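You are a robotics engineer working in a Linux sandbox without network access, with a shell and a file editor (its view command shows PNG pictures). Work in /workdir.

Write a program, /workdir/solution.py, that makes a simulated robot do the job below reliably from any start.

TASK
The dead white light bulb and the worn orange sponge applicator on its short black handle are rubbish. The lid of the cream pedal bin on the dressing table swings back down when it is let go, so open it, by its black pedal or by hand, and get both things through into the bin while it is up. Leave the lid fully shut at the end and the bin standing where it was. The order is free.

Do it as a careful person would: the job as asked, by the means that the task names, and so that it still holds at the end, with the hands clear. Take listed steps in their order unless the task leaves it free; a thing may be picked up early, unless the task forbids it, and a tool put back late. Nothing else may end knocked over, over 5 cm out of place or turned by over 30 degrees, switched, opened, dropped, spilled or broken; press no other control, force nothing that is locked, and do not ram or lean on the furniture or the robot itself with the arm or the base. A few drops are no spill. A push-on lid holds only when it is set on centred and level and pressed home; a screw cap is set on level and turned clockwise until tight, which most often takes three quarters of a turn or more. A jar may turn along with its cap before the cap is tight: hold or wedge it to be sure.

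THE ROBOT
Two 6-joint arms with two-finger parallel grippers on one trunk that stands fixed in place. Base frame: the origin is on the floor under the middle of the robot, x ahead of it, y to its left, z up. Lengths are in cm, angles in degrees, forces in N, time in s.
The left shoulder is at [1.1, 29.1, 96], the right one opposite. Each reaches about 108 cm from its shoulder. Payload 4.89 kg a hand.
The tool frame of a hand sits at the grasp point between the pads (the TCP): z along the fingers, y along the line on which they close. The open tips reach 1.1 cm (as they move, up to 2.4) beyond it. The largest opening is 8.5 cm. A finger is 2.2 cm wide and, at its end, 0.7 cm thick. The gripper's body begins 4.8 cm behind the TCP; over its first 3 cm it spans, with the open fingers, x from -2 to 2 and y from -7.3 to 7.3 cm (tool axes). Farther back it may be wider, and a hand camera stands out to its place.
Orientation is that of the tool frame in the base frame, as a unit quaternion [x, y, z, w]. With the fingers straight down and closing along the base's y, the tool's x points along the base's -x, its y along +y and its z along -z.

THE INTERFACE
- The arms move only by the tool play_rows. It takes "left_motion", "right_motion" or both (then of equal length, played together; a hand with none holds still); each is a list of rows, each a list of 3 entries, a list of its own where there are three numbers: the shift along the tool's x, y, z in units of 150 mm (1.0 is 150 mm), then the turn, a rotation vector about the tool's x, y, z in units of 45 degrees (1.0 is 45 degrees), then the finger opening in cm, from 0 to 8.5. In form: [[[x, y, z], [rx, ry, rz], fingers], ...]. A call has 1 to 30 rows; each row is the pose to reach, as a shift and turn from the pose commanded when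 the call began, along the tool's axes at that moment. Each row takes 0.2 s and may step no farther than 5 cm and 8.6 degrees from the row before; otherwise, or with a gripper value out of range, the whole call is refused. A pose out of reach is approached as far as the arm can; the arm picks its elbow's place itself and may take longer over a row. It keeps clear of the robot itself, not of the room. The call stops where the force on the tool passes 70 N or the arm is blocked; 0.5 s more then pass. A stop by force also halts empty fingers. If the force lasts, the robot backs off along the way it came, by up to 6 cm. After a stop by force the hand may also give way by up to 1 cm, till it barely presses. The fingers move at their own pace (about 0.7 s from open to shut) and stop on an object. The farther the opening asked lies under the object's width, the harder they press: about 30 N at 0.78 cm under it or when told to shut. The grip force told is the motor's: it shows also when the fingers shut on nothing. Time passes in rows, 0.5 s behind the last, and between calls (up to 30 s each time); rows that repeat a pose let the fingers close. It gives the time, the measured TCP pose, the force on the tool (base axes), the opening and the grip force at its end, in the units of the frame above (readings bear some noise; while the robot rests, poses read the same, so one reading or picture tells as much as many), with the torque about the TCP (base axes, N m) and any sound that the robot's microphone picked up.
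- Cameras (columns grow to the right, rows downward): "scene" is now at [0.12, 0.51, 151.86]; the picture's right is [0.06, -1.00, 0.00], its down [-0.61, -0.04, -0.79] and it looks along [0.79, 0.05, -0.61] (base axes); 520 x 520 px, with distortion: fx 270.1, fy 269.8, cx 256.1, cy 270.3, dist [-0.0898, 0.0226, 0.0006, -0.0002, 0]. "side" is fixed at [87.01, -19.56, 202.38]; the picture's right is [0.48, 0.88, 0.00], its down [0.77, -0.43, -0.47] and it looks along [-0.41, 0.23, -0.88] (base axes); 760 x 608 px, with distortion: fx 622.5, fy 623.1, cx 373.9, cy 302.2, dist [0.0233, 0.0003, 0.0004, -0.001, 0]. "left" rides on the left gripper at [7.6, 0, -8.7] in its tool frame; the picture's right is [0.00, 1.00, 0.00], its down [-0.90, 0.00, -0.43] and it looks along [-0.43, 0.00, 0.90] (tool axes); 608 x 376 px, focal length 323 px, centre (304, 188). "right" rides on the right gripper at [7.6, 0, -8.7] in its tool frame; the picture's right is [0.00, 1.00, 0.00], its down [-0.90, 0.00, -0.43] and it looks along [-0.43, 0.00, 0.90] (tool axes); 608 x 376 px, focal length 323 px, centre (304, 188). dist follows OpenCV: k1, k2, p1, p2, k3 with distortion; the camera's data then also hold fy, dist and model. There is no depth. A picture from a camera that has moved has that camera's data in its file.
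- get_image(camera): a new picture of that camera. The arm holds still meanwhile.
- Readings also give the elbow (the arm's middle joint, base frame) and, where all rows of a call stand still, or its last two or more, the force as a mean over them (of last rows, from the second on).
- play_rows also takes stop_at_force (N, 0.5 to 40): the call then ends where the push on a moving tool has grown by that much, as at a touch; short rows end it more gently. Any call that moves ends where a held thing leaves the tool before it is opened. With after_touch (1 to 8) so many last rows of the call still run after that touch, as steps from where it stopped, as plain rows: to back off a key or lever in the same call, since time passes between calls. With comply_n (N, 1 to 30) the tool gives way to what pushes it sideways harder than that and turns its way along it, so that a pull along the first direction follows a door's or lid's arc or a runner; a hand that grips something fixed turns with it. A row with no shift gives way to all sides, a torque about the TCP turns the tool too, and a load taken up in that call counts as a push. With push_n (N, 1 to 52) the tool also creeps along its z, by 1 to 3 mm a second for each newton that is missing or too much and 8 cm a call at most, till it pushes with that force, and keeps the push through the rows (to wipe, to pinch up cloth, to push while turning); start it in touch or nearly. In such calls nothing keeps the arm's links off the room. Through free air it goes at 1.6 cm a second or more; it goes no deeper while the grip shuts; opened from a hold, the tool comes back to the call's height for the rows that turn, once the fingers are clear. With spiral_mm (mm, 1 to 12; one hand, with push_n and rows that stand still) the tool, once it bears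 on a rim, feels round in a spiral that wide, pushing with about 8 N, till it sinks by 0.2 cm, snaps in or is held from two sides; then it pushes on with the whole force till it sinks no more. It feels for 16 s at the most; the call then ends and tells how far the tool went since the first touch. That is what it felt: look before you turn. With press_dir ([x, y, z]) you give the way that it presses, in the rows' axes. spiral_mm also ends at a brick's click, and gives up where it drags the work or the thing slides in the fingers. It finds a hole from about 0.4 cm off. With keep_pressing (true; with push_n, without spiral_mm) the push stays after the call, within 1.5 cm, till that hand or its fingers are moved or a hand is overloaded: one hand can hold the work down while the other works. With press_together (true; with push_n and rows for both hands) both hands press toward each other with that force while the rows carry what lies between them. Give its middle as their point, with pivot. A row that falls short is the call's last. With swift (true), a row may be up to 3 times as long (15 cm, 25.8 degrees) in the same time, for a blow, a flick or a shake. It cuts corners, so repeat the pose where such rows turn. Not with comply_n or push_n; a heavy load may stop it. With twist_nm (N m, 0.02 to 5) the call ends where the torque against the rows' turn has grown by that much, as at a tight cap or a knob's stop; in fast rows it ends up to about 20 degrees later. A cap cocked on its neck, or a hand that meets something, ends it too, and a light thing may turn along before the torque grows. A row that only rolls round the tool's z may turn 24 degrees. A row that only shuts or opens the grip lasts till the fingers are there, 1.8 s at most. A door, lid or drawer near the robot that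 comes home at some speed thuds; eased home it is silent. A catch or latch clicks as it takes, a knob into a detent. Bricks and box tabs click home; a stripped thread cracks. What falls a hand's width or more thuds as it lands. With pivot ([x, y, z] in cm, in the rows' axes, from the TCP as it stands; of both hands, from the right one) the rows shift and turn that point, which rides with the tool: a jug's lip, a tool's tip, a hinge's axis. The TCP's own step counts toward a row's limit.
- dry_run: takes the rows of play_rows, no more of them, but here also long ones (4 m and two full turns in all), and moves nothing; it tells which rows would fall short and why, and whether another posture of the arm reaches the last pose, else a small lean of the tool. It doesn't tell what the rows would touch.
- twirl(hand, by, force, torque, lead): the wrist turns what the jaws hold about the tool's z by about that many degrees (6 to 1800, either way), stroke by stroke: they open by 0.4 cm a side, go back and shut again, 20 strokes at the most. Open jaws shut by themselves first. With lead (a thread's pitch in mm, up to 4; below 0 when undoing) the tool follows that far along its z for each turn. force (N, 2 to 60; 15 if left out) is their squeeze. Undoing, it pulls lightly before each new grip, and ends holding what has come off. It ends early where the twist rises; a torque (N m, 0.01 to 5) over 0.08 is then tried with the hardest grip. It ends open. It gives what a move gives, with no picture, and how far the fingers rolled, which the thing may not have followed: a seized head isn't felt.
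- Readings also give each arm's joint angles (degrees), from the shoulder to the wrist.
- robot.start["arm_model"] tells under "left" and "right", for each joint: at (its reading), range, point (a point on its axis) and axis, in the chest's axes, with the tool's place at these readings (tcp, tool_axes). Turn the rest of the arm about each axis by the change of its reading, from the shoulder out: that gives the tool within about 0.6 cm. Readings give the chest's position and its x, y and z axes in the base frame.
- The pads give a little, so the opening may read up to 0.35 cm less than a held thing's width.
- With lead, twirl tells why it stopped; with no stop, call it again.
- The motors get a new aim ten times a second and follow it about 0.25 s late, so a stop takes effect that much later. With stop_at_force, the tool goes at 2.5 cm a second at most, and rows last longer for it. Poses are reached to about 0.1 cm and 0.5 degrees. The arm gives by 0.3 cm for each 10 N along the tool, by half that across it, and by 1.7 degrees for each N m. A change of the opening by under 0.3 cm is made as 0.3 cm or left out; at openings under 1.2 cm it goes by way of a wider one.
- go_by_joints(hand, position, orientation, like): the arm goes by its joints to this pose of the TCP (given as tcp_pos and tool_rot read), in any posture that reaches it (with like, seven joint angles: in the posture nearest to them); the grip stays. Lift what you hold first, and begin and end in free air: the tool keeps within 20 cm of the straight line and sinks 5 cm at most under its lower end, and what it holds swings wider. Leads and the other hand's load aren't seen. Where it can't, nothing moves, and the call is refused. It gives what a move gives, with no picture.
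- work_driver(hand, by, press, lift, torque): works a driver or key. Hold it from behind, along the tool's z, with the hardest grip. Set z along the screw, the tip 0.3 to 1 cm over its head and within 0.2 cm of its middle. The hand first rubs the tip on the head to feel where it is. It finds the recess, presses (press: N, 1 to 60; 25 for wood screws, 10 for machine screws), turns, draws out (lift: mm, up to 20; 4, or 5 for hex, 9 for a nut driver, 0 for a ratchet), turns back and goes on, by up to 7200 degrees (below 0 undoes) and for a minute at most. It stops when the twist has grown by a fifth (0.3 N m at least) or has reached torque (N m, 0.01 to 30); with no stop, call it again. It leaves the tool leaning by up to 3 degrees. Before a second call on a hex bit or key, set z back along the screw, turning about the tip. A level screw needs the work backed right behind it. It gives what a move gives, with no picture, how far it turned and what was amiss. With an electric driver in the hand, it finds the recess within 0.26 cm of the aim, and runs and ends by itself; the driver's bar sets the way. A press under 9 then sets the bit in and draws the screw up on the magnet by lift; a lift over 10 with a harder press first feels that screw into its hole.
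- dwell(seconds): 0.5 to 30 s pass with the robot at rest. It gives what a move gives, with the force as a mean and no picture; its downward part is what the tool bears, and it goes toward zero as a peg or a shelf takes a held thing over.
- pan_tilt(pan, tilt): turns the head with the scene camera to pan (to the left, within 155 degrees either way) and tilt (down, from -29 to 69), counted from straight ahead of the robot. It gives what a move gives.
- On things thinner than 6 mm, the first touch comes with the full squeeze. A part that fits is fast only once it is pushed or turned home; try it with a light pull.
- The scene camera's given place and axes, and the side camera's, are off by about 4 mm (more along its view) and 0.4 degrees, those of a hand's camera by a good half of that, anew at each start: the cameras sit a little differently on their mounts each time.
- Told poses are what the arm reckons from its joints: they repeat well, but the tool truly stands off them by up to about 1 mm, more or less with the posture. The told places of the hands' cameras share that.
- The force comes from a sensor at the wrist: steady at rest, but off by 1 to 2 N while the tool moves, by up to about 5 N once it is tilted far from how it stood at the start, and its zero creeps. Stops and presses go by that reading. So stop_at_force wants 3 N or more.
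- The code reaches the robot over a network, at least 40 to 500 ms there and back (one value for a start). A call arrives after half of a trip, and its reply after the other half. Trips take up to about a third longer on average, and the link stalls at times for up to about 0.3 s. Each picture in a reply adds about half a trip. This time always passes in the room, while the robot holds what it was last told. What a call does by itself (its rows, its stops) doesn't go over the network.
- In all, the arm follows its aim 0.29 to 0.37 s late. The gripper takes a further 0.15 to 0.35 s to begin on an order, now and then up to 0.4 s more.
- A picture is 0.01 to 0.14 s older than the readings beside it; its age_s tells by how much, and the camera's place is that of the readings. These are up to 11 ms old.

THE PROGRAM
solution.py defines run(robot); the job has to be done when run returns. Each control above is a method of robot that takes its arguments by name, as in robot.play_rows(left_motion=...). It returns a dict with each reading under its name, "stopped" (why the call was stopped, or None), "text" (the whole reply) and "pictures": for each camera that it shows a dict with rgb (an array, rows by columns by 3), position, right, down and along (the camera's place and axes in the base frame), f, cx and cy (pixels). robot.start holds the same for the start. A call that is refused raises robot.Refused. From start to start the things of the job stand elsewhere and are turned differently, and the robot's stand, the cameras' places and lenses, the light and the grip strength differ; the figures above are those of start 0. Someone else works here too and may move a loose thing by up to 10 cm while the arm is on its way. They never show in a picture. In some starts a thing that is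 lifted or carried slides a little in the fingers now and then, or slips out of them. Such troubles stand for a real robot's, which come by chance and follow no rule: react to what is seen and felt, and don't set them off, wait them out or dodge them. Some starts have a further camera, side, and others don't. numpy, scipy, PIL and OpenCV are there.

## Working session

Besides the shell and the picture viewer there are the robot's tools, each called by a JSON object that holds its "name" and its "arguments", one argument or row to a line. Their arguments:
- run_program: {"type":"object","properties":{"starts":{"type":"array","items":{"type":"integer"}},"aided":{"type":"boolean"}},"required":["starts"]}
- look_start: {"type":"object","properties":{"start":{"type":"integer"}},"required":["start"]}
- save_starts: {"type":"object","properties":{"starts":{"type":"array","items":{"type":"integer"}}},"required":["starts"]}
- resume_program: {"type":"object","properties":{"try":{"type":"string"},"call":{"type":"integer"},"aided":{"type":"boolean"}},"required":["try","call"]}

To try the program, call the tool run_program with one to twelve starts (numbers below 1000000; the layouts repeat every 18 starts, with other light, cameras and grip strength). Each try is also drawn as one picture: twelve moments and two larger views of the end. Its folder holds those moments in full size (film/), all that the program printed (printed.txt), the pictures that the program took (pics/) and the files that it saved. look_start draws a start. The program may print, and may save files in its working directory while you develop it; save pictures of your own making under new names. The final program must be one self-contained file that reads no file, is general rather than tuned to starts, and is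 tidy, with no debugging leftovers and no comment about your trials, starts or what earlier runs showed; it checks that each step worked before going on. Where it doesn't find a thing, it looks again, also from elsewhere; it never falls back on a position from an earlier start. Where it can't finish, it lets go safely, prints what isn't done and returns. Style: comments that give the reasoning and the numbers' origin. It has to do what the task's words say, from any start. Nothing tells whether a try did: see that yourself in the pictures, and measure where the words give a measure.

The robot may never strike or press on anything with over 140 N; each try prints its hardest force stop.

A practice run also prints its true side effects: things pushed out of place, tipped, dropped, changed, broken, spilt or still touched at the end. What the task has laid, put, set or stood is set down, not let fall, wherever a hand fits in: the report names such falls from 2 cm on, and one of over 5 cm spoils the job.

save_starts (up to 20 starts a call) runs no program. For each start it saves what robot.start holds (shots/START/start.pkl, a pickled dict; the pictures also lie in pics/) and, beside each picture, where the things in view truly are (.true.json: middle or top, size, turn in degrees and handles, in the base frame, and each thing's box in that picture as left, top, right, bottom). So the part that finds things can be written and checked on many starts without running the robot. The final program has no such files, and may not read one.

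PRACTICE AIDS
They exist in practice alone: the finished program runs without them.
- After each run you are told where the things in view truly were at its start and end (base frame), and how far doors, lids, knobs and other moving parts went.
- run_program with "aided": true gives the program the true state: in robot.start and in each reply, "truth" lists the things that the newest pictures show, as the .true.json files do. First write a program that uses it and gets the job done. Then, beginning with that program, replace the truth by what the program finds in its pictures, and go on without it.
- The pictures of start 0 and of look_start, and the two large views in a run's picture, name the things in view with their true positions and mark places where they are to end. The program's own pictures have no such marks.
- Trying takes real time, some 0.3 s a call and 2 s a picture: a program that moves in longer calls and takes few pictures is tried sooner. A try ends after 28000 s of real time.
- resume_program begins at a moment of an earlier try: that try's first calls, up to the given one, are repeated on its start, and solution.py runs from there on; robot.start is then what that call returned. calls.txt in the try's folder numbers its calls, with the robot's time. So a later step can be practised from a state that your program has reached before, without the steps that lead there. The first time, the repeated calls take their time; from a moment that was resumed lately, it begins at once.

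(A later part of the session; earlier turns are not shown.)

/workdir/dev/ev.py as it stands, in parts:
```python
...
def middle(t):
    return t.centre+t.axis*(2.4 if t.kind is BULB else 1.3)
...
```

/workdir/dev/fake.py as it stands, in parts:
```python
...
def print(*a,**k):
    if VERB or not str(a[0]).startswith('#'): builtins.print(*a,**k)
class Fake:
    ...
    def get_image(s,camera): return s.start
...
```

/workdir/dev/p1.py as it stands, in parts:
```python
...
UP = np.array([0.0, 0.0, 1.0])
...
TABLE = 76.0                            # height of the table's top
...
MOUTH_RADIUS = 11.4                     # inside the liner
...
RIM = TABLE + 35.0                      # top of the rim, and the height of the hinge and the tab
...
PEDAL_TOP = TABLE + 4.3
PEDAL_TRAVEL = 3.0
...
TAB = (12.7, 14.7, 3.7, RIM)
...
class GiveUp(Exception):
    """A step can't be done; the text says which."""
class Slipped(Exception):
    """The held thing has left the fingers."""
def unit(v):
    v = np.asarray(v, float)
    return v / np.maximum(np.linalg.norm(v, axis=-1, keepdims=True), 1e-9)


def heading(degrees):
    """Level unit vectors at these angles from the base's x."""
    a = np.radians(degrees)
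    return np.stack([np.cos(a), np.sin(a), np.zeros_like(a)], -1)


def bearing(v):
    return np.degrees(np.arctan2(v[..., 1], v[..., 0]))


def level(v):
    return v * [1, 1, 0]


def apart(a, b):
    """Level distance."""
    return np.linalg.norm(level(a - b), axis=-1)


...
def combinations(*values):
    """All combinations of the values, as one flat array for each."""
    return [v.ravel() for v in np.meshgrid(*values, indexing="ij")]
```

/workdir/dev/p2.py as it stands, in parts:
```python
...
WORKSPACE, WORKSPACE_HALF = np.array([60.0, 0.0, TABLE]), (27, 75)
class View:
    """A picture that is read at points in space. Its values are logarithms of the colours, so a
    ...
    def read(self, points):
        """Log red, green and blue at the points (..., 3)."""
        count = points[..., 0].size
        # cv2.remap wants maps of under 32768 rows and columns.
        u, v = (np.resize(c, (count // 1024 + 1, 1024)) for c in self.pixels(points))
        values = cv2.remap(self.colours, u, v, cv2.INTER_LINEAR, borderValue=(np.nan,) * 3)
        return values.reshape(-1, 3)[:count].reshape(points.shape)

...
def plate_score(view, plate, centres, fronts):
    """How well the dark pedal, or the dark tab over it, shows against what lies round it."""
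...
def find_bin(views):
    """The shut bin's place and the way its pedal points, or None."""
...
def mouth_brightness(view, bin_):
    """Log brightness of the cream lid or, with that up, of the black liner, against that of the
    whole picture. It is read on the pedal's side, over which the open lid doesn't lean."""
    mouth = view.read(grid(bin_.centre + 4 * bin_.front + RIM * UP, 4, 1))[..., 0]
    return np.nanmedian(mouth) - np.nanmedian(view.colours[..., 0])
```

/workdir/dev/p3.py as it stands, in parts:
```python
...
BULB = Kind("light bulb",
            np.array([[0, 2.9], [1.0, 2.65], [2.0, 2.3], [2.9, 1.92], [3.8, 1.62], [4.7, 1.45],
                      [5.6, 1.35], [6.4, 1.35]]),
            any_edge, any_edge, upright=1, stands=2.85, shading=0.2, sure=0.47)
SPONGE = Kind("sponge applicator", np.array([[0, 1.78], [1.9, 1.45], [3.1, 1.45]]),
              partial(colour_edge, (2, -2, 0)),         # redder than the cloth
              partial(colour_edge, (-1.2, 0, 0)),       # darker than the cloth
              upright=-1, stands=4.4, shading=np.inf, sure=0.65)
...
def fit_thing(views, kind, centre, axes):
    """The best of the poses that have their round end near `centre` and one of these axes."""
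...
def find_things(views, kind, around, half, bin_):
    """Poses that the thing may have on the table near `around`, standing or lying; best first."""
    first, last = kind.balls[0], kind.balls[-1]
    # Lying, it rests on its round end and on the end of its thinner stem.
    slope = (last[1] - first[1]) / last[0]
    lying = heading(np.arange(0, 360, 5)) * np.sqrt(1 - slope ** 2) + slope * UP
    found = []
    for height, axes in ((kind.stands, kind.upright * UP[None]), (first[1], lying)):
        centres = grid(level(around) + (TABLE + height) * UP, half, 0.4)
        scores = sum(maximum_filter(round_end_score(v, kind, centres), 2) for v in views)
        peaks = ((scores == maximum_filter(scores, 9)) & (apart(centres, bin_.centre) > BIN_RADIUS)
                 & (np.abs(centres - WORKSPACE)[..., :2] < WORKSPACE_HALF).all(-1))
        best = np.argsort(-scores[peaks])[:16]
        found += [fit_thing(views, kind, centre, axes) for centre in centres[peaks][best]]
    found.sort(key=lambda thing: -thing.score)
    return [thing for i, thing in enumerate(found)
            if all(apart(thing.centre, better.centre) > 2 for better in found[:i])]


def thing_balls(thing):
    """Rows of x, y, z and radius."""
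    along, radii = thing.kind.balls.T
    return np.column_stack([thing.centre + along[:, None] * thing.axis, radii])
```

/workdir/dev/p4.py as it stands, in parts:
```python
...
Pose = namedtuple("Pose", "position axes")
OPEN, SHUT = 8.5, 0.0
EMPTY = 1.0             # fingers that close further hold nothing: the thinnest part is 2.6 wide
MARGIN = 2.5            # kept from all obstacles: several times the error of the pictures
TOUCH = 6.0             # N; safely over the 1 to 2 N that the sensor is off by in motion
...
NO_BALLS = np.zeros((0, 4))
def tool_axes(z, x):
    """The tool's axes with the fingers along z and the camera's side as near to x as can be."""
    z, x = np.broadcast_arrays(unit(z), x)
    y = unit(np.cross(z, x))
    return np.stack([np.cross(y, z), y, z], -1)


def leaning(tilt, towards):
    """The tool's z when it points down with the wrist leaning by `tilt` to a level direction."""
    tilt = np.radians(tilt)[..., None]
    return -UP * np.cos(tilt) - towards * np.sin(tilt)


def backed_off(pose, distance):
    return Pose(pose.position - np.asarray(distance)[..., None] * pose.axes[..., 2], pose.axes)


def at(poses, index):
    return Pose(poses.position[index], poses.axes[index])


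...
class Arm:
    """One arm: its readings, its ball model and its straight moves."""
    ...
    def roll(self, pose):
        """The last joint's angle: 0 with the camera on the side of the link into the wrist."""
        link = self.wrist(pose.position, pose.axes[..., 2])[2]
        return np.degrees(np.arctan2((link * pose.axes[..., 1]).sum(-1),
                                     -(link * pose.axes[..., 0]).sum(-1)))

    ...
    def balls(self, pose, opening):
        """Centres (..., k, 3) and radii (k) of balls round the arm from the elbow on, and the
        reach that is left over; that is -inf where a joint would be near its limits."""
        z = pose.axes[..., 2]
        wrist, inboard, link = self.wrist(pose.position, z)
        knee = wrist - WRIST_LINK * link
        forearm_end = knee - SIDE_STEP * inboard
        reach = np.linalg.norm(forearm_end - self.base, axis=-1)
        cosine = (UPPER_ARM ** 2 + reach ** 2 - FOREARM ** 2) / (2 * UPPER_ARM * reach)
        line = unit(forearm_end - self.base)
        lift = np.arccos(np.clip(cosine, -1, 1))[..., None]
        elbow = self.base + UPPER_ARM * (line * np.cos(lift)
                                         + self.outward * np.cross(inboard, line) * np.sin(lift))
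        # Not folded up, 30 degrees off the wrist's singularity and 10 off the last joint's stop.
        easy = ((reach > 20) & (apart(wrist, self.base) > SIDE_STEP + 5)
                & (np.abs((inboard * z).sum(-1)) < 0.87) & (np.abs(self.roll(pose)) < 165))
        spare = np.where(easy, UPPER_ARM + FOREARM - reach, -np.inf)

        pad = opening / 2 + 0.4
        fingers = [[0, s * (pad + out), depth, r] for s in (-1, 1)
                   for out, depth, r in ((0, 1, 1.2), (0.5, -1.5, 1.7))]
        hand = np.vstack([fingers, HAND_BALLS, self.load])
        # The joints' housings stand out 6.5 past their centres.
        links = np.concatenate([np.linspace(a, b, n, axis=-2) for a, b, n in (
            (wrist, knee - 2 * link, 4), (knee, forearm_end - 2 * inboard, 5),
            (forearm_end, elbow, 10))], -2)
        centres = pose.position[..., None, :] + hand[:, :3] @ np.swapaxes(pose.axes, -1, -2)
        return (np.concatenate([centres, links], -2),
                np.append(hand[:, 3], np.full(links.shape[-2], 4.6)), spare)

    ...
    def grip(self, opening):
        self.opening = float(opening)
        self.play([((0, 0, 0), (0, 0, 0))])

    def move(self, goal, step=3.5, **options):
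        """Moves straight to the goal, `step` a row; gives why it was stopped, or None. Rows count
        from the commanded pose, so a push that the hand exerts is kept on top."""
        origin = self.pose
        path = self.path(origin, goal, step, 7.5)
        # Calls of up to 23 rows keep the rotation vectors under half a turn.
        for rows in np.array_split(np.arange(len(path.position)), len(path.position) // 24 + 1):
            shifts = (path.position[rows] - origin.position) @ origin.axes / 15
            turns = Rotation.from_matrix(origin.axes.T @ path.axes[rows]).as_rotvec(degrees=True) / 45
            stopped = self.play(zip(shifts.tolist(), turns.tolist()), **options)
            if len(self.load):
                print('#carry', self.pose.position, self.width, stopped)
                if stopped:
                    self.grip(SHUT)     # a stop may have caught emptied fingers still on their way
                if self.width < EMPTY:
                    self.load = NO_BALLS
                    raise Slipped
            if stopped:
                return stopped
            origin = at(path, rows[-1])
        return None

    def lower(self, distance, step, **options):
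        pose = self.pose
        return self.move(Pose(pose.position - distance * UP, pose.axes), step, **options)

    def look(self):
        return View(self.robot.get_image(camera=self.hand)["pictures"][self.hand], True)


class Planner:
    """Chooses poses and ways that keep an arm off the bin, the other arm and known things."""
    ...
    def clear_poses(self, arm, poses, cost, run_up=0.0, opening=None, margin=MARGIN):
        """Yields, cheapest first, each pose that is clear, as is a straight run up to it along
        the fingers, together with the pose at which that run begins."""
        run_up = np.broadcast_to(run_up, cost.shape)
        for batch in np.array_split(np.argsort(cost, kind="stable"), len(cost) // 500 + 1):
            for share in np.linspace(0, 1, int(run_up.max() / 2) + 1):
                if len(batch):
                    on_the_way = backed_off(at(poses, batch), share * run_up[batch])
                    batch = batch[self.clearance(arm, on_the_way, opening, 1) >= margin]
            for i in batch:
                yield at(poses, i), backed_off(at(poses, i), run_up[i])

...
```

```bash
cd /workdir/dev; cp p5.py old/p5_v2.py; cat > p5.py <<'E'
# ---------------------------------------------------------------------------------- the job

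TRIES = 4               # for each step that may fail by chance
PRESS_TILT = 22.0       # leans the wrist well off the bin's wall
PRESS_RADIUS = 17.2     # of the TCP, which puts the shut fingers' leading edge mid-pedal
PRESS_REACH = 2.7       # that edge lies so far under the TCP
PRESSING = 3.0          # N; the pedal pushes back with 6 or more, the sensor's zero creeps by 1
BULB_TOP = TABLE + 10.5
HOVER = BULB_TOP + 4.5  # the TCP's height at which the fingertips pass over a standing bulb
CAMERA_AT = np.array([7.6, 0, -8.7])    # in the tool frame
CAMERA_PITCH = 25.5     # between its line of sight and the fingers

# How a thing is taken: the pose, the pose above it, the thing's width there and the opening.
Grasp = namedtuple("Grasp", "pose hover width opening")


class Job:
    """The presser is the arm that works the pedal, the picker the one that carries the rubbish."""

    def __init__(self, robot):
        self.robot = robot
        self.readings = dict(robot.start)
        self.arms = [Arm(robot, hand, self.readings) for hand in ("left", "right")]
        self.planner = self.presser = self.picker = None
        self.rubbish = [BULB, SPONGE]   # still to go in; the taller one first, to clear the way
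        self.grasp = None               # the latest
        self.lid_brightness = None      # of the shut lid, seen from the head
        self.tab_score = None           # of the shut lid, seen from the presser
        self.pedal_rest = None          # the TCP's height at first touch, while the pedal is held
        self.unloaded = None            # the presser's upward force before that touch
        self.seated = None              # the pedal's force once it is against its stop

    def do(self):
        bin_ = self.locate_bin()
        self.planner = Planner(self.arms, bin_)
        # The pedal is for the left hand unless it points clearly to the right.
        self.presser, self.picker = self.arms if bin_.front[1] > -0.25 else self.arms[::-1]
        self.leave_lid()
        self.open_lid()
        for _ in range(TRIES):
            for kind in list(self.rubbish):
                if self.throw_away(kind):
                    self.rubbish.remove(kind)

    def go(self, arm, goal):
        """A free move; gives False, with nothing moved, if there is no clear way."""
        # A stop of either hand takes the push off both, and then the lid would sag.
        if self.planner.lid_up and self.pedal_force() < self.seated - PRESSING:
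            dbg('reseat', self.pedal_force())
            self.seat_pedal()
        way = self.planner.way(arm, goal)
        for pose in way or ():
            stopped = arm.move(pose)
            if stopped or np.linalg.norm(arm.pose.position - pose.position) > 1:
                raise GiveUp(f"the {arm.hand} hand didn't get where it was sent ({stopped})")
        return way is not None

    def scene(self):
        return View(self.robot.get_image(camera="scene")["pictures"]["scene"], False)

    # The bin and its lid

    def locate_bin(self):
        """Looks with all three cameras, if need be with the head turned this way and that."""
        for pan in (None, 0, 25, -25):
            if pan is not None:
                self.robot.pan_tilt(pan=pan, tilt=38)   # down to the middle of the table
            scene = self.scene()
            bin_ = find_bin([scene, *(arm.look() for arm in self.arms)])
            if bin_:
                if self.lid_brightness is None:
                    self.lid_brightness = mouth_brightness(scene, bin_)
                return bin_
        raise GiveUp("the bin wasn't found")

    def over_pedal(self, radius, height):
        centre, front = self.planner.bin
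        return Pose(centre + radius * front + height * UP,
                    tool_axes(leaning(PRESS_TILT, front), front))

    def view_of_bin(self):
        """The presser's picture from where it shows the pedal, both bands and the tab."""
        if not self.go(self.presser, self.over_pedal(29, RIM + 12)):
            raise GiveUp("there is no clear way to the front of the bin")
        self.presser.grip(OPEN)
        return self.presser.look()

    def leave_lid(self):
        """Takes the picker out of the lid's swing and out of the presser's way."""
        arm, spot = self.picker, self.search_spots()[0]
        if len(arm.load):
            clear = self.go(arm, Pose(level(spot) + (arm.pose.position[2] * UP), arm.pose.axes))
        else:
            clear = self.aim_camera(spot, 55, 0)
        if not clear:
            raise GiveUp("there is no clear way to the side of the bin")

    def lid_is_up(self):
        """The liner is about five times as dark as the lid; twice is asked."""
        darker = self.lid_brightness - mouth_brightness(self.scene(), self.planner.bin)
        dbg('darker', darker)
        return darker > np.log(2)

    def open_lid(self):
        for _ in range(TRIES):
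            expected, view = self.planner.bin, self.view_of_bin()
            self.planner.bin = find_bin([view]) or self.locate_bin()
            # Two looks that agree within their errors show that the bin stands still.
            if apart(self.planner.bin.centre, expected.centre) < 1.5:
                self.tab_score = plate_score(view, TAB, *self.planner.bin)
                if self.press_pedal() and self.lid_is_up():
                    return
                self.release_pedal()
        raise GiveUp("the pedal didn't lift the lid")

    def pedal_force(self):
        return self.presser.upward_force - self.unloaded

    def pedal_is_down(self):
        travel = self.pedal_rest - self.presser.pose.position[2]
        dbg('pedal', travel, self.pedal_force())
        # 0.6 covers the late stop at the first touch and the pads' give.
        return abs(travel - PEDAL_TRAVEL) < 0.6 and self.pedal_force() > PRESSING

    def press_pedal(self):
        arm, touch = self.presser, PEDAL_TOP + PRESS_REACH
        arm.grip(SHUT)
        if not self.go(arm, self.over_pedal(PRESS_RADIUS + 3, touch + 7)):
            return False
        arm.move(self.over_pedal(PRESS_RADIUS, touch + 1.5), 1.0)
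        self.unloaded = arm.upward_force
        touched = arm.lower(3, 0.2, stop_at_force=PRESSING)
        self.pedal_rest = arm.pose.position[2]
        if not touched:
            return False
        arm.lower(PEDAL_TRAVEL, 0.25)
        self.seat_pedal()
        self.planner.lid_up = True
        return self.pedal_is_down()

    def seat_pedal(self):
        """The arm gives a little, so it goes on in small steps till the pedal's stop holds it.
        A step against the stop adds about 6 N."""
        arm = self.presser
        for _ in range(8):
            before = arm.pose.position[2]
            if arm.lower(0.25, 0.15) or before - arm.pose.position[2] < 0.08:
                break
        self.seated = self.pedal_force()

    def release_pedal(self):
        arm = self.presser
        if self.pedal_rest is None:
            return
        arm.lower(arm.pose.position[2] - self.pedal_rest + 0.3, 0.15)
        # The lid's edge moves ten times as far as the pedal; at 0.5 cm a second it lands silently.
        for _ in range(8):
            if self.pedal_force() < PRESSING / 2:
                break
            arm.lower(-0.3, 0.01)
        arm.move(self.over_pedal(PRESS_RADIUS + 3, PEDAL_TOP + PRESS_REACH + 7), 1.5)
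        self.pedal_rest, self.planner.lid_up = None, False

    def check_lid(self):
        """Seen from the same place, the tab has to show as it did before the lid was opened.
        Standing 1 cm high, with the lid ajar by 2 degrees, it loses two thirds of its score."""
        if self.tab_score is not None:
            score = plate_score(self.view_of_bin(), TAB, *self.planner.bin)
            dbg('tab', self.tab_score, score)
            if score < 0.6 * self.tab_score:
                raise GiveUp("the lid isn't shut, or the bin isn't where it was")
            print("The lid is shut and the bin stands where it was.")

    # Finding a thing

    def search_spots(self):
        """Points on the table whose surveys cover the picker's side of the bin and its front."""
        beside = WORKSPACE + [0, self.planner.bin.centre[1], 0]
        return [beside + [ahead, self.picker.outward * aside, 0]
                for ahead, aside in ((4, 40), (-8, 20), (-6, 60), (14, 35), (-14, 0), (-8, -20))]

    def aim_camera(self, target, distance, aside):
        """Takes the picker's camera to about so far from the target, on the robot's side and by
        the angle `aside` off the straight way. Slanting by 30 degrees, it sees a thing's stem."""
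        arm = self.picker
        turn, slant, further = combinations(np.arange(-60, 61, 15), [30, 20, 40], [0, 8, 16])
        back = heading(180 + aside + turn)
        axes = tool_axes(leaning(slant - CAMERA_PITCH, back), back)
        cameras = target - leaning(slant, back) * (distance + further)[:, None]
        cost = np.abs(turn) + np.abs(slant - 30) + 3 * further
        clear = self.planner.clear_poses(arm, Pose(cameras - axes @ CAMERA_AT, axes), cost,
                                         opening=OPEN, margin=4)
        if not any(self.go(arm, pose) for pose, _ in islice(clear, 3)):
            return False
        if arm.opening < OPEN:
            arm.grip(OPEN)
        return True

    def views_of(self, target, distance):
        """Two pictures from different sides, which tell a solid thing from a flat likeness."""
        return [self.picker.look() for aside in (-22, 22)
                if self.aim_camera(target, distance, aside)]

    def find(self, kind):
        """Surveys the table from afar, and takes a close look at whatever resembles the thing."""
        self.planner.bystander = NO_BALLS
        for spot in self.search_spots():
            hints = find_things(self.views_of(spot, 55), kind, spot, (30, 40), self.planner.bin)
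            # From afar a finger may hide the thing in one of the pictures, so less is asked.
            for hint in (hint for hint in hints[:2] if hint.score > 0.7 * kind.sure):
                views = self.views_of(hint.centre, 32)
                # 14 cm covers the 10 by which someone may have moved it meanwhile.
                for thing in find_things(views, kind, hint.centre, 14, self.planner.bin)[:1]:
                    if thing.score > kind.sure:
                        self.note_bystander(thing, views)
                        return thing
        return None

    def note_bystander(self, thing, views):
        """Has the planner keep off the other piece of rubbish, if that stands near."""
        for kind in self.rubbish:
            if kind is not thing.kind:
                for other in find_things(views, kind, thing.centre, 14, self.planner.bin)[:1]:
                    if other.score > 0.8 * kind.sure:
                        self.planner.bystander = thing_balls(other)

    # Picking it up and putting it in

    def plan_grasp(self, thing):
        kind, standing = thing.kind, abs(thing.axis[2]) > 0.9
        # The shut pads reach 2.3 past the TCP. They cover the cap of a standing bulb, which is too
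        # tall to be taken by its globe; else they go well past the round end's widest place, but
        # stay 0.4 over the table.
        if standing and kind is BULB:
            height, width = BULB_TOP - 0.25, 2 * kind.balls[-1, 1]
        else:
            height, width = max(thing.centre[2] - 0.8, TABLE + 2.7), 2 * kind.balls[0, 1]
        point, opening = level(thing.centre) + height * UP, min(width + 3.5, OPEN)
        yaws = np.arange(0, 360, 15) if standing else bearing(thing.axis) + np.array([0, 180])
        yaw, askew, tilt = combinations(yaws, [0] if standing else [0, -15, 15], [0, 12, 24])
        from_bin = unit(level(point - self.planner.bin.centre))
        poses = Pose(np.tile(point, (len(yaw), 1)),
                     tool_axes(leaning(tilt, from_bin), heading(yaw + askew)))
        # Best is upright, with the camera towards the robot and so away from the clutter.
        cost = np.abs((yaw + askew) % 360 - 180) + 5 * tilt + 8 * np.abs(askew)
        run_up = (HOVER - height) / np.cos(np.radians(tilt))
        # Close to the bin less room has to do; the run up is slow and ends at a touch.
        for margin in (MARGIN, 1.5, 0.7):
            clear = self.planner.clear_poses(self.picker, poses, cost, run_up, opening, margin)
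            for pose, hover in clear:
                return Grasp(pose, hover, width, opening)
        return None

    def hover_over(self, thing):
        self.grasp = self.plan_grasp(thing)
        if self.grasp is None:
            return False
        if abs(self.picker.opening - self.grasp.opening) > 0.1:
            self.picker.grip(self.grasp.opening)
        return self.go(self.picker, self.grasp.hover)

    def pick_up(self, thing):
        """From the hover pose; gives whether the thing is in the hand and lifted."""
        arm = self.picker
        # The last look is the most exact, and shows whether the thing is still there.
        thing = fit_thing([arm.look()], thing.kind, thing.centre, thing.axis[None])
        dbg('hover', thing.centre.round(1), round(float(thing.score), 2))
        if thing.score < thing.kind.sure or not self.hover_over(thing):
            return False
        pose, hover, width, opening = self.grasp
        if not arm.move(pose, 0.5, stop_at_force=TOUCH):
            arm.grip(SHUT)
            dbg('grip', arm.width, self.readings[f'{arm.hand}_grasp_force'])
            # The pads give by up to 0.35, and neither thing is quite round.
            if abs(arm.width - width) < 0.8:
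                self.lift(thing)
                return True
            arm.grip(opening)
        arm.move(hover, 2)
        return False

    def lift(self, thing):
        arm, pose = self.picker, self.grasp.pose
        balls = thing_balls(thing)
        if abs(thing.axis[2]) < 0.9:
            # Held by one end, a lying thing may swing down.
            balls = np.vstack([balls, thing_balls(thing._replace(axis=-UP))])
        arm.load = np.column_stack([(balls[:, :3] - pose.position) @ pose.axes, balls[:, 3] + 0.5])
        # High enough to pass over the other thing.
        rise = BULB_TOP + MARGIN - (balls[:, 2] - balls[:, 3]).min()
        stopped = arm.move(backed_off(pose, rise / -pose.axes[2, 2]), 2)
        if stopped:
            raise GiveUp(f"the {thing.kind.name} couldn't be lifted ({stopped})")

    def release_poses(self):
        """Yields poses in which to let go, deepest first, each with the pose from which to enter.
        The open lid leans over half of the mouth, so the hand has to come in aslant."""
        arm, (centre, front) = self.picker, self.planner.bin
        tilt, lean, yaw, ahead, aside, depth = combinations(
            [15, 25, 35, 45, 60], np.arange(-60, 91, 15), np.arange(0, 360, 30),
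            [-2, 0, 2, 4], np.arange(-4, 7, 2), np.arange(-6, 13, 2))
        z = leaning(tilt, heading(180 + arm.outward * lean))
        to_robot = -arm.outward * np.cross(UP, front)
        poses = Pose(centre + ahead[:, None] * front + aside[:, None] * to_robot
                     + (RIM - depth)[:, None] * UP, tool_axes(z, heading(yaw)))
        load, radii = placed(poses, arm.load[:, :3]), arm.load[:, 3]
        run_up = np.maximum(RIM + MARGIN - (load[..., 2] - radii).min(1), 0) / -z[:, 2]
        # A centimetre of depth is worth 20 degrees of turning or 4 cm off the mouth's middle.
        cost = (np.abs(arm.roll(poses) - arm.roll(arm.pose)) / 20 + tilt / 20
                + np.hypot(ahead, aside) / 4 - depth)
        # All of the thing must be over the mouth, and the fingers side by side, or it would stay
        # lying on the lower one.
        fit = (((apart(load, centre) + radii).max(1) < MOUTH_RADIUS - 1)
               & (np.abs(poses.axes[:, 2, 1]) < 0.45))
        for margin in (MARGIN, 1.5):
            clear = self.planner.clear_poses(arm, at(poses, fit), cost[fit], run_up[fit],
                                             min(arm.width + LET_GO, OPEN), margin)
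            # Neighbours in the list are alike, and fail alike.
            yield from islice(clear, 0, 40, 10)

    def put_in(self):
        arm = self.picker
        if not self.planner.lid_up:
            self.leave_lid()
            self.open_lid()
        for release, entry in self.release_poses():
            dbg('release', (release.position - self.planner.bin.centre).round(), release.axes[:, 2].round(2))
            if self.go(arm, entry):
                break
        else:
            raise GiveUp("there is no clear way into the bin")
        if not self.pedal_is_down():
            raise GiveUp("the hand has come off the pedal")
        stopped = arm.move(release, 0.5, stop_at_force=TOUCH)
        if stopped:
            arm.move(entry, 2.5)
            raise GiveUp(f"the way into the bin is blocked ({stopped})")
        load, arm.load = arm.load, NO_BALLS
        arm.grip(min(arm.width + LET_GO, OPEN))
        dbg('open', self.readings['text'].splitlines()[-1])
        # Fingers that now shut on nothing show that the thing has gone down into the bin.
        arm.grip(SHUT)
        if arm.width > EMPTY:
            arm.load = load
        arm.move(entry, 2.5)
        if len(arm.load):
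            raise GiveUp("the thing stayed in the hand")

    def approach(self, kind):
        """Finds the thing and goes over it; gives it, or None."""
        thing = self.find(kind)
        return thing if thing and self.hover_over(thing) else None

    def throw_away(self, kind):
        """One try at one thing; gives whether it went in."""
        thing = self.approach(kind)
        if not thing and self.planner.lid_up:
            # The presser or the lid may hide it, or be in the way.
            self.leave_lid()
            self.release_pedal()
            self.withdraw_presser()
            thing = self.approach(kind)
        try:
            if thing and self.pick_up(thing):
                self.put_in()
                print(f"The {kind.name} is in the bin.")
                return True
        except Slipped:
            print(f"The {kind.name} slipped out of the fingers.")
        return False

    # Ending

    def put_back(self):
        """Sets a held thing down where it was taken."""
        arm, (pose, hover, _, opening) = self.picker, self.grasp
        if not self.go(arm, hover):
            raise GiveUp("there is no clear way to set the held thing down")
        arm.move(pose, 0.5, stop_at_force=TOUCH)
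        arm.load = NO_BALLS
        arm.grip(opening)
        arm.move(hover, 2)

    def withdraw_picker(self):
        if len(self.picker.load):
            self.put_back()
        self.go(self.picker, self.picker.home)

    def withdraw_presser(self):
        self.go(self.presser, self.presser.home)


def run(robot):
    job = Job(robot)
    # The steps after the first leave things safe and the hands clear, whatever became of it.
    for step in (job.do, job.withdraw_picker, job.release_pedal, job.check_lid,
                 job.withdraw_presser):
        try:
            step()
        except (GiveUp, Slipped, robot.Refused) as trouble:
            print(f"Trouble: {trouble}.")
        if job.planner is None:
            break
    for kind in job.rubbish:
        print(f"Not done: the {kind.name} isn't known to be in the bin.")
E
python3 - <<'E'
s=open('p4.py').read()
s=s.replace('''def at(poses, index):''','''def placed(pose, points):
    """Points (k, 3) of the tool frame in the base frame, shaped (..., k, 3)."""
    return pose.position[..., None, :] + points @ np.swapaxes(pose.axes, -1, -2)


def at(poses, index):''')
s=s.replace('''        centres = pose.position[..., None, :] + hand[:, :3] @ np.swapaxes(pose.axes, -1, -2)
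        return (np.concatenate([centres, links], -2),''','''        return (np.concatenate([placed(pose, hand[:, :3]), links], -2),''')
s=s.replace("print('#carry', self.pose.position, self.width, stopped)","dbg('carry', self.pose.position, self.width, stopped)")
s=s.replace("raise Slipped\n",'raise Slipped("the held thing slipped out of the fingers")\n')
s=s.replace("int(run_up.max() / 2)","int(run_up.max(initial=0) / 2)")
s=s.replace("MARGIN = 2.5  ","LET_GO = 2.5            # how far the fingers open to drop a thing; more would need more room\nMARGIN = 2.5  ")
open('p4.py','w').write(s)
s=open('p3.py').read()
s=s.replace('''    first, last = kind.balls[0], kind.balls[-1]
''','''    if not views:
        return []
    first, last = kind.balls[0], kind.balls[-1]
''')
s=s.replace('''    found.sort(key=lambda thing: -thing.score)
''','''    found.sort(key=lambda thing: -thing.score)
    dbg('cand', kind.name, half, [(t.centre.round(1).tolist(), round(t.axis[2]), round(float(t.score), 2)) for t in found[:3]])
''')
open('p3.py','w').write(s)
E
cat > build.sh <<'E'
#!/bin/bash
# build.sh dev|final
cd /workdir/dev
if [ "$1" = final ]; then cat p1.py p2.py p3.py p4.py p5.py | grep -v '^ *dbg(' > ../solution.py
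else { cat p1.py p2.py p3.py p4.py p5.py; printf '\n\ndef dbg(*a):\n    with open("dbg.txt", "a") as f:\n        print(*a, file=f)\n'; } > ../solution.py; fi
python3 -m pyflakes ../solution.py 2>/dev/null; python3 -c "import ast;ast.parse(open('../solution.py').read())"
E
chmod +x build.sh; ./build.sh dev; cat fake.py
```

```text
# kinematic stand-in for the robot, to check the planner offline
exec(''.join(open(f).read() for f in ['p1.py','p2.py','p3.py','p4.py','p5.py']))
from util import load as load_start,truth
import time,sys,builtins
VERB=len(sys.argv)>2
def print(*a,**k):
    if VERB or not str(a[0]).startswith('#'): builtins.print(*a,**k)
class Fake:
    class Refused(Exception): pass
    def __init__(s,n): s.start=load_start(n); s.now=dict(s.start); s.now['stopped']=None; s.rows=0; s.held=0; s.log=[]
    def play_rows(s,**k):
        for h in ('left','right'):
            m=k.get(h+'_motion')
            if m:
                P=np.array([[0,0,0]]+[x[0] for x in m])*15; Q=Rotation.from_rotvec(np.array([[0,0,0]]+[x[1] for x in m])*45,degrees=True)
                assert np.linalg.norm(np.diff(P,axis=0),axis=1).max()<=5 and np.degrees((Q[:-1].inv()*Q[1:]).magnitude()).max()<=8.6 and len(m)<=30
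                R=Rotation.from_quat(s.now[h+'_tool_rot']); s.now[h+'_tcp_pos']=list(s.now[h+'_tcp_pos']+R.apply(np.array(m[-1][0])*15))
                if m[-1][2]>s.now[h+'_grip_width']+1 and s.now[h+'_tcp_pos'][2]>98: s.held=0
                s.now[h+'_tool_rot']=list((R*Rotation.from_rotvec(np.array(m[-1][1])*45,degrees=True)).as_quat()); s.now[h+'_grip_width']=max(m[-1][2],s.held if h==s.pick else 0); s.rows+=len(m)
        return dict(s.now)
    def get_image(s,camera): return s.start
mode=sys.argv[1]; rng=np.random.default_rng(1)
fit_thing=lambda v,k,c,a:Thing(k,c,a[0],1)
for n in range(18):
    r=Fake(n); job=Job(r); T=truth(n); t0=time.time(); M=np.array([1,-1 if 'm' in mode else 1,1])
    B=Bin(np.array([*T['pedal bin']['centre'][:2],0])*M,heading(T['pedal bin']['yaw']-90.)*M)
    job.planner=Planner(job.arms,B); job.presser,job.picker=job.arms[::M[1]]; r.pick=job.picker.hand
    w=job.planner.way
    def way(a,g):
        t=time.time();x=w(a,g)
        if x is None or time.time()-t>2 or (len(a.load) and 'w' in mode): print('  way',a.hand,a.pose.position.round(),g.position.round(),None if x is None else [y.position.round().tolist() for y in x[:-1]],round(time.time()-t,1))
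        return x
    job.planner.way=way; print('---',n,B.centre,bearing(B.front).round())
    assert job.aim_camera(job.search_spots()[0],55,0)
    job.view_of_bin(); job.presser.grip(0); assert job.go(job.presser,job.over_pedal(20,90)); job.presser.move(job.over_pedal(17.2,80)); job.planner.lid_up=True
    job.pedal_is_down=lambda:True
    if 's' in mode:
        print('  spots',[len(job.views_of(s,55)) for s in job.search_spots()])
    for kind,nm in ((BULB,'warm white light bulb'),(SPONGE,'sponge applicator')):
        c=np.array([*T[nm]['centre'][:2],0])*M
        if 'l' in mode:
            while True:
                c2=c+heading(rng.uniform(0,360))*10
                if apart(c2,B.centre)>19: break
            t=Thing(kind,c2+(TABLE+kind.balls[0,1])*UP,unit(heading(rng.uniform(0,360))-.2*UP),1)
        else: t=Thing(kind,c+(TABLE+kind.stands)*UP,kind.upright*UP,1)
        assert len(job.views_of(job.search_spots()[0],55))==2
        assert len(job.views_of(t.centre,32))==2
        r.held=0; g=job.plan_grasp(t)
        if g is None: print('  NO GRASP',t.centre,t.axis); continue
        job.picker.grip(g.opening); r.held=g.width
        if not job.pick_up(t): print('  NO PICK'); continue
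        try: job.put_in()
        except GiveUp as e: print('  FAIL',kind.name,e); job.put_back()
    assert job.go(job.picker,job.picker.home)
    job.presser.move(job.over_pedal(20,90)); job.planner.lid_up=False; job.view_of_bin(); assert job.go(job.presser,job.presser.home)
    print('  t',round(time.time()-t0,1),r.rows)
```

```bash
cd /workdir/dev; sed -i 's/^TRIES = 4 /TRIES = 5 /' p5.py; python3 - <<'E'
s=open('fake.py').read()
s=s.replace("class Fake:","dbg=lambda *a: print('#',*a)\nclass Fake:")
s=s.replace("job.pedal_is_down=lambda:True","job.pedal_is_down=lambda:True; job.unloaded=0; job.seated=0")
s=s.replace("r.held=0; g=job.plan_grasp(t)\n        if g is None:","r.held=0; g=job.hover_over(t) and job.grasp\n        if not g:")
open('fake.py','w').write(s)
E
./build.sh dev; export OMP_NUM_THREADS=1; (python3 fake.py s > /tmp/a.txt 2>&1 & python3 fake.py m > /tmp/b.txt 2>&1; wait); cat /tmp/a.txt | tr '\n' ' '; echo; cat /tmp/b.txt | tr '\n' ' '
```

```text
--- 0 [63.6  6.   0. ] 101.0   spots [2, 2, 2, 2, 2, 2]   way right [ 60. -28.  99.] [ 50.   7. 122.] [[52.0, -15.0, 125.0], [45.0, -9.0, 125.0], [50.0, 7.0, 125.0], [50.0, 7.0, 125.0]] 2.2   t 4.5 402 --- 1 [65.9 10.8  0. ] 108.0   spots [2, 2, 2, 2, 2, 2]   t 2.8 407 --- 2 [57.5 13.9  0. ] 130.0   spots [2, 2, 2, 2, 2, 2]   t 1.9 391 --- 3 [60.1  8.9  0. ] 146.0   spots [2, 2, 2, 2, 2, 2]   t 1.9 407 --- 4 [69.4  3.   0. ] 126.0   spots [2, 2, 2, 2, 2, 2]   t 1.6 396 --- 5 [62.7 18.5  0. ] 170.0   spots [2, 2, 2, 2, 2, 2]   t 1.7 385 --- 6 [72.9  4.   0. ] 134.0   spots [2, 2, 2, 2, 2, 2]   t 1.6 424 --- 7 [63.6 -1.9  0. ] 170.0   spots [2, 2, 2, 2, 2, 2]   t 1.7 456 --- 8 [67.7 12.3  0. ] 128.0   spots [2, 2, 2, 2, 2, 2]   t 1.6 400 --- 9 [61.5  8.3  0. ] 103.0   spots [2, 2, 2, 2, 2, 2]   way right [ 67.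 -30.  93.] [ 56.  11. 118.] [[49.0, -12.0, 125.0], [48.0, -3.0, 135.0], [50.0, 8.0, 135.0], [50.0, 12.0, 125.0]] 2.7   t 5.4 402 --- 10 [71.4 19.6  0. ] 97.0   spots [2, 2, 2, 2, 2, 2]   t 2.6 414 --- 11 [59.3 20.3  0. ] 122.0   spots [2, 2, 2, 2, 2, 2]   t 1.7 388 --- 12 [69.1 -1.7  0. ] 115.0   spots [2, 2, 2, 2, 2, 2]   t 2.0 404 --- 13 [67.9 11.1  0. ] 144.0   spots [2, 2, 2, 2, 2, 2]   t 1.5 399 --- 14 [63.7 12.1  0. ] 171.0   spots [2, 2, 2, 2, 2, 2]   t 1.5 414 --- 15 [64.4  5.7  0. ] 168.0   spots [2, 2, 2, 2, 2, 2]   t 1.6 448 --- 16 [62.4 17.7  0. ] 103.0   spots [2, 2, 2, 2, 2, 2]   t 2.4 389 --- 17 [63.4 19.2  0. ] 173.0   spots [2, 2, 2, 2, 2, 2]   t 1.6 448 
--- 0 [63.6 -6.   0. ] -101.0   way left [60. 28. 99.] [ 50.  -7. 122.] [[52.0, 15.0, 125.0], [45.0, 9.0, 125.0], [50.0, -7.0, 125.0], [50.0, -7.0, 125.0]] 2.1   t 4.3 293 --- 1 [ 65.9 -10.8   0. ] -108.0   t 2.6 305 --- 2 [ 57.5 -13.9   0. ] -130.0   t 1.7 286 --- 3 [60.1 -8.9  0. ] -146.0   t 1.7 301 --- 4 [69.4 -3.   0. ] -126.0   t 1.5 288 --- 5 [ 62.7 -18.5   0. ] -170.0   t 1.5 289 --- 6 [72.9 -4.   0. ] -134.0   t 1.4 301 --- 7 [63.6  1.9  0. ] -170.0   t 1.5 333 --- 8 [ 67.7 -12.3   0. ] -128.0   t 1.4 292 --- 9 [61.5 -8.3  0. ] -103.0   way left [67. 30. 93.] [ 56. -11. 118.] [[50.0, 12.0, 125.0], [48.0, 3.0, 135.0], [50.0, -8.0, 135.0], [50.0, -12.0, 125.0]] 2.5   t 5.0 302 --- 10 [ 71.4 -19.6   0. ] -97.0   t 2.5 313 --- 11 [ 59.3 -20.3   0. ] -122.0   t 1.7 293 --- 12 [69.1  1.7  0. ] -115.0   t 2.0 294 --- 13 [ 67.9 -11.1   0. ] -144.0   t 1.5 295 --- 14 [ 63.7 -12.1   0. ] -171.0   t 1.4 313 --- 15 [64.4 -5.7  0. ] -168.0   t 1.4 335 --- 16 [ 62.4 -17.7   0. ] -103.0   t 2.3 281 --- 17 [ 63.4 -19.2   0. ] -173.0   t 1.5 352 
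```

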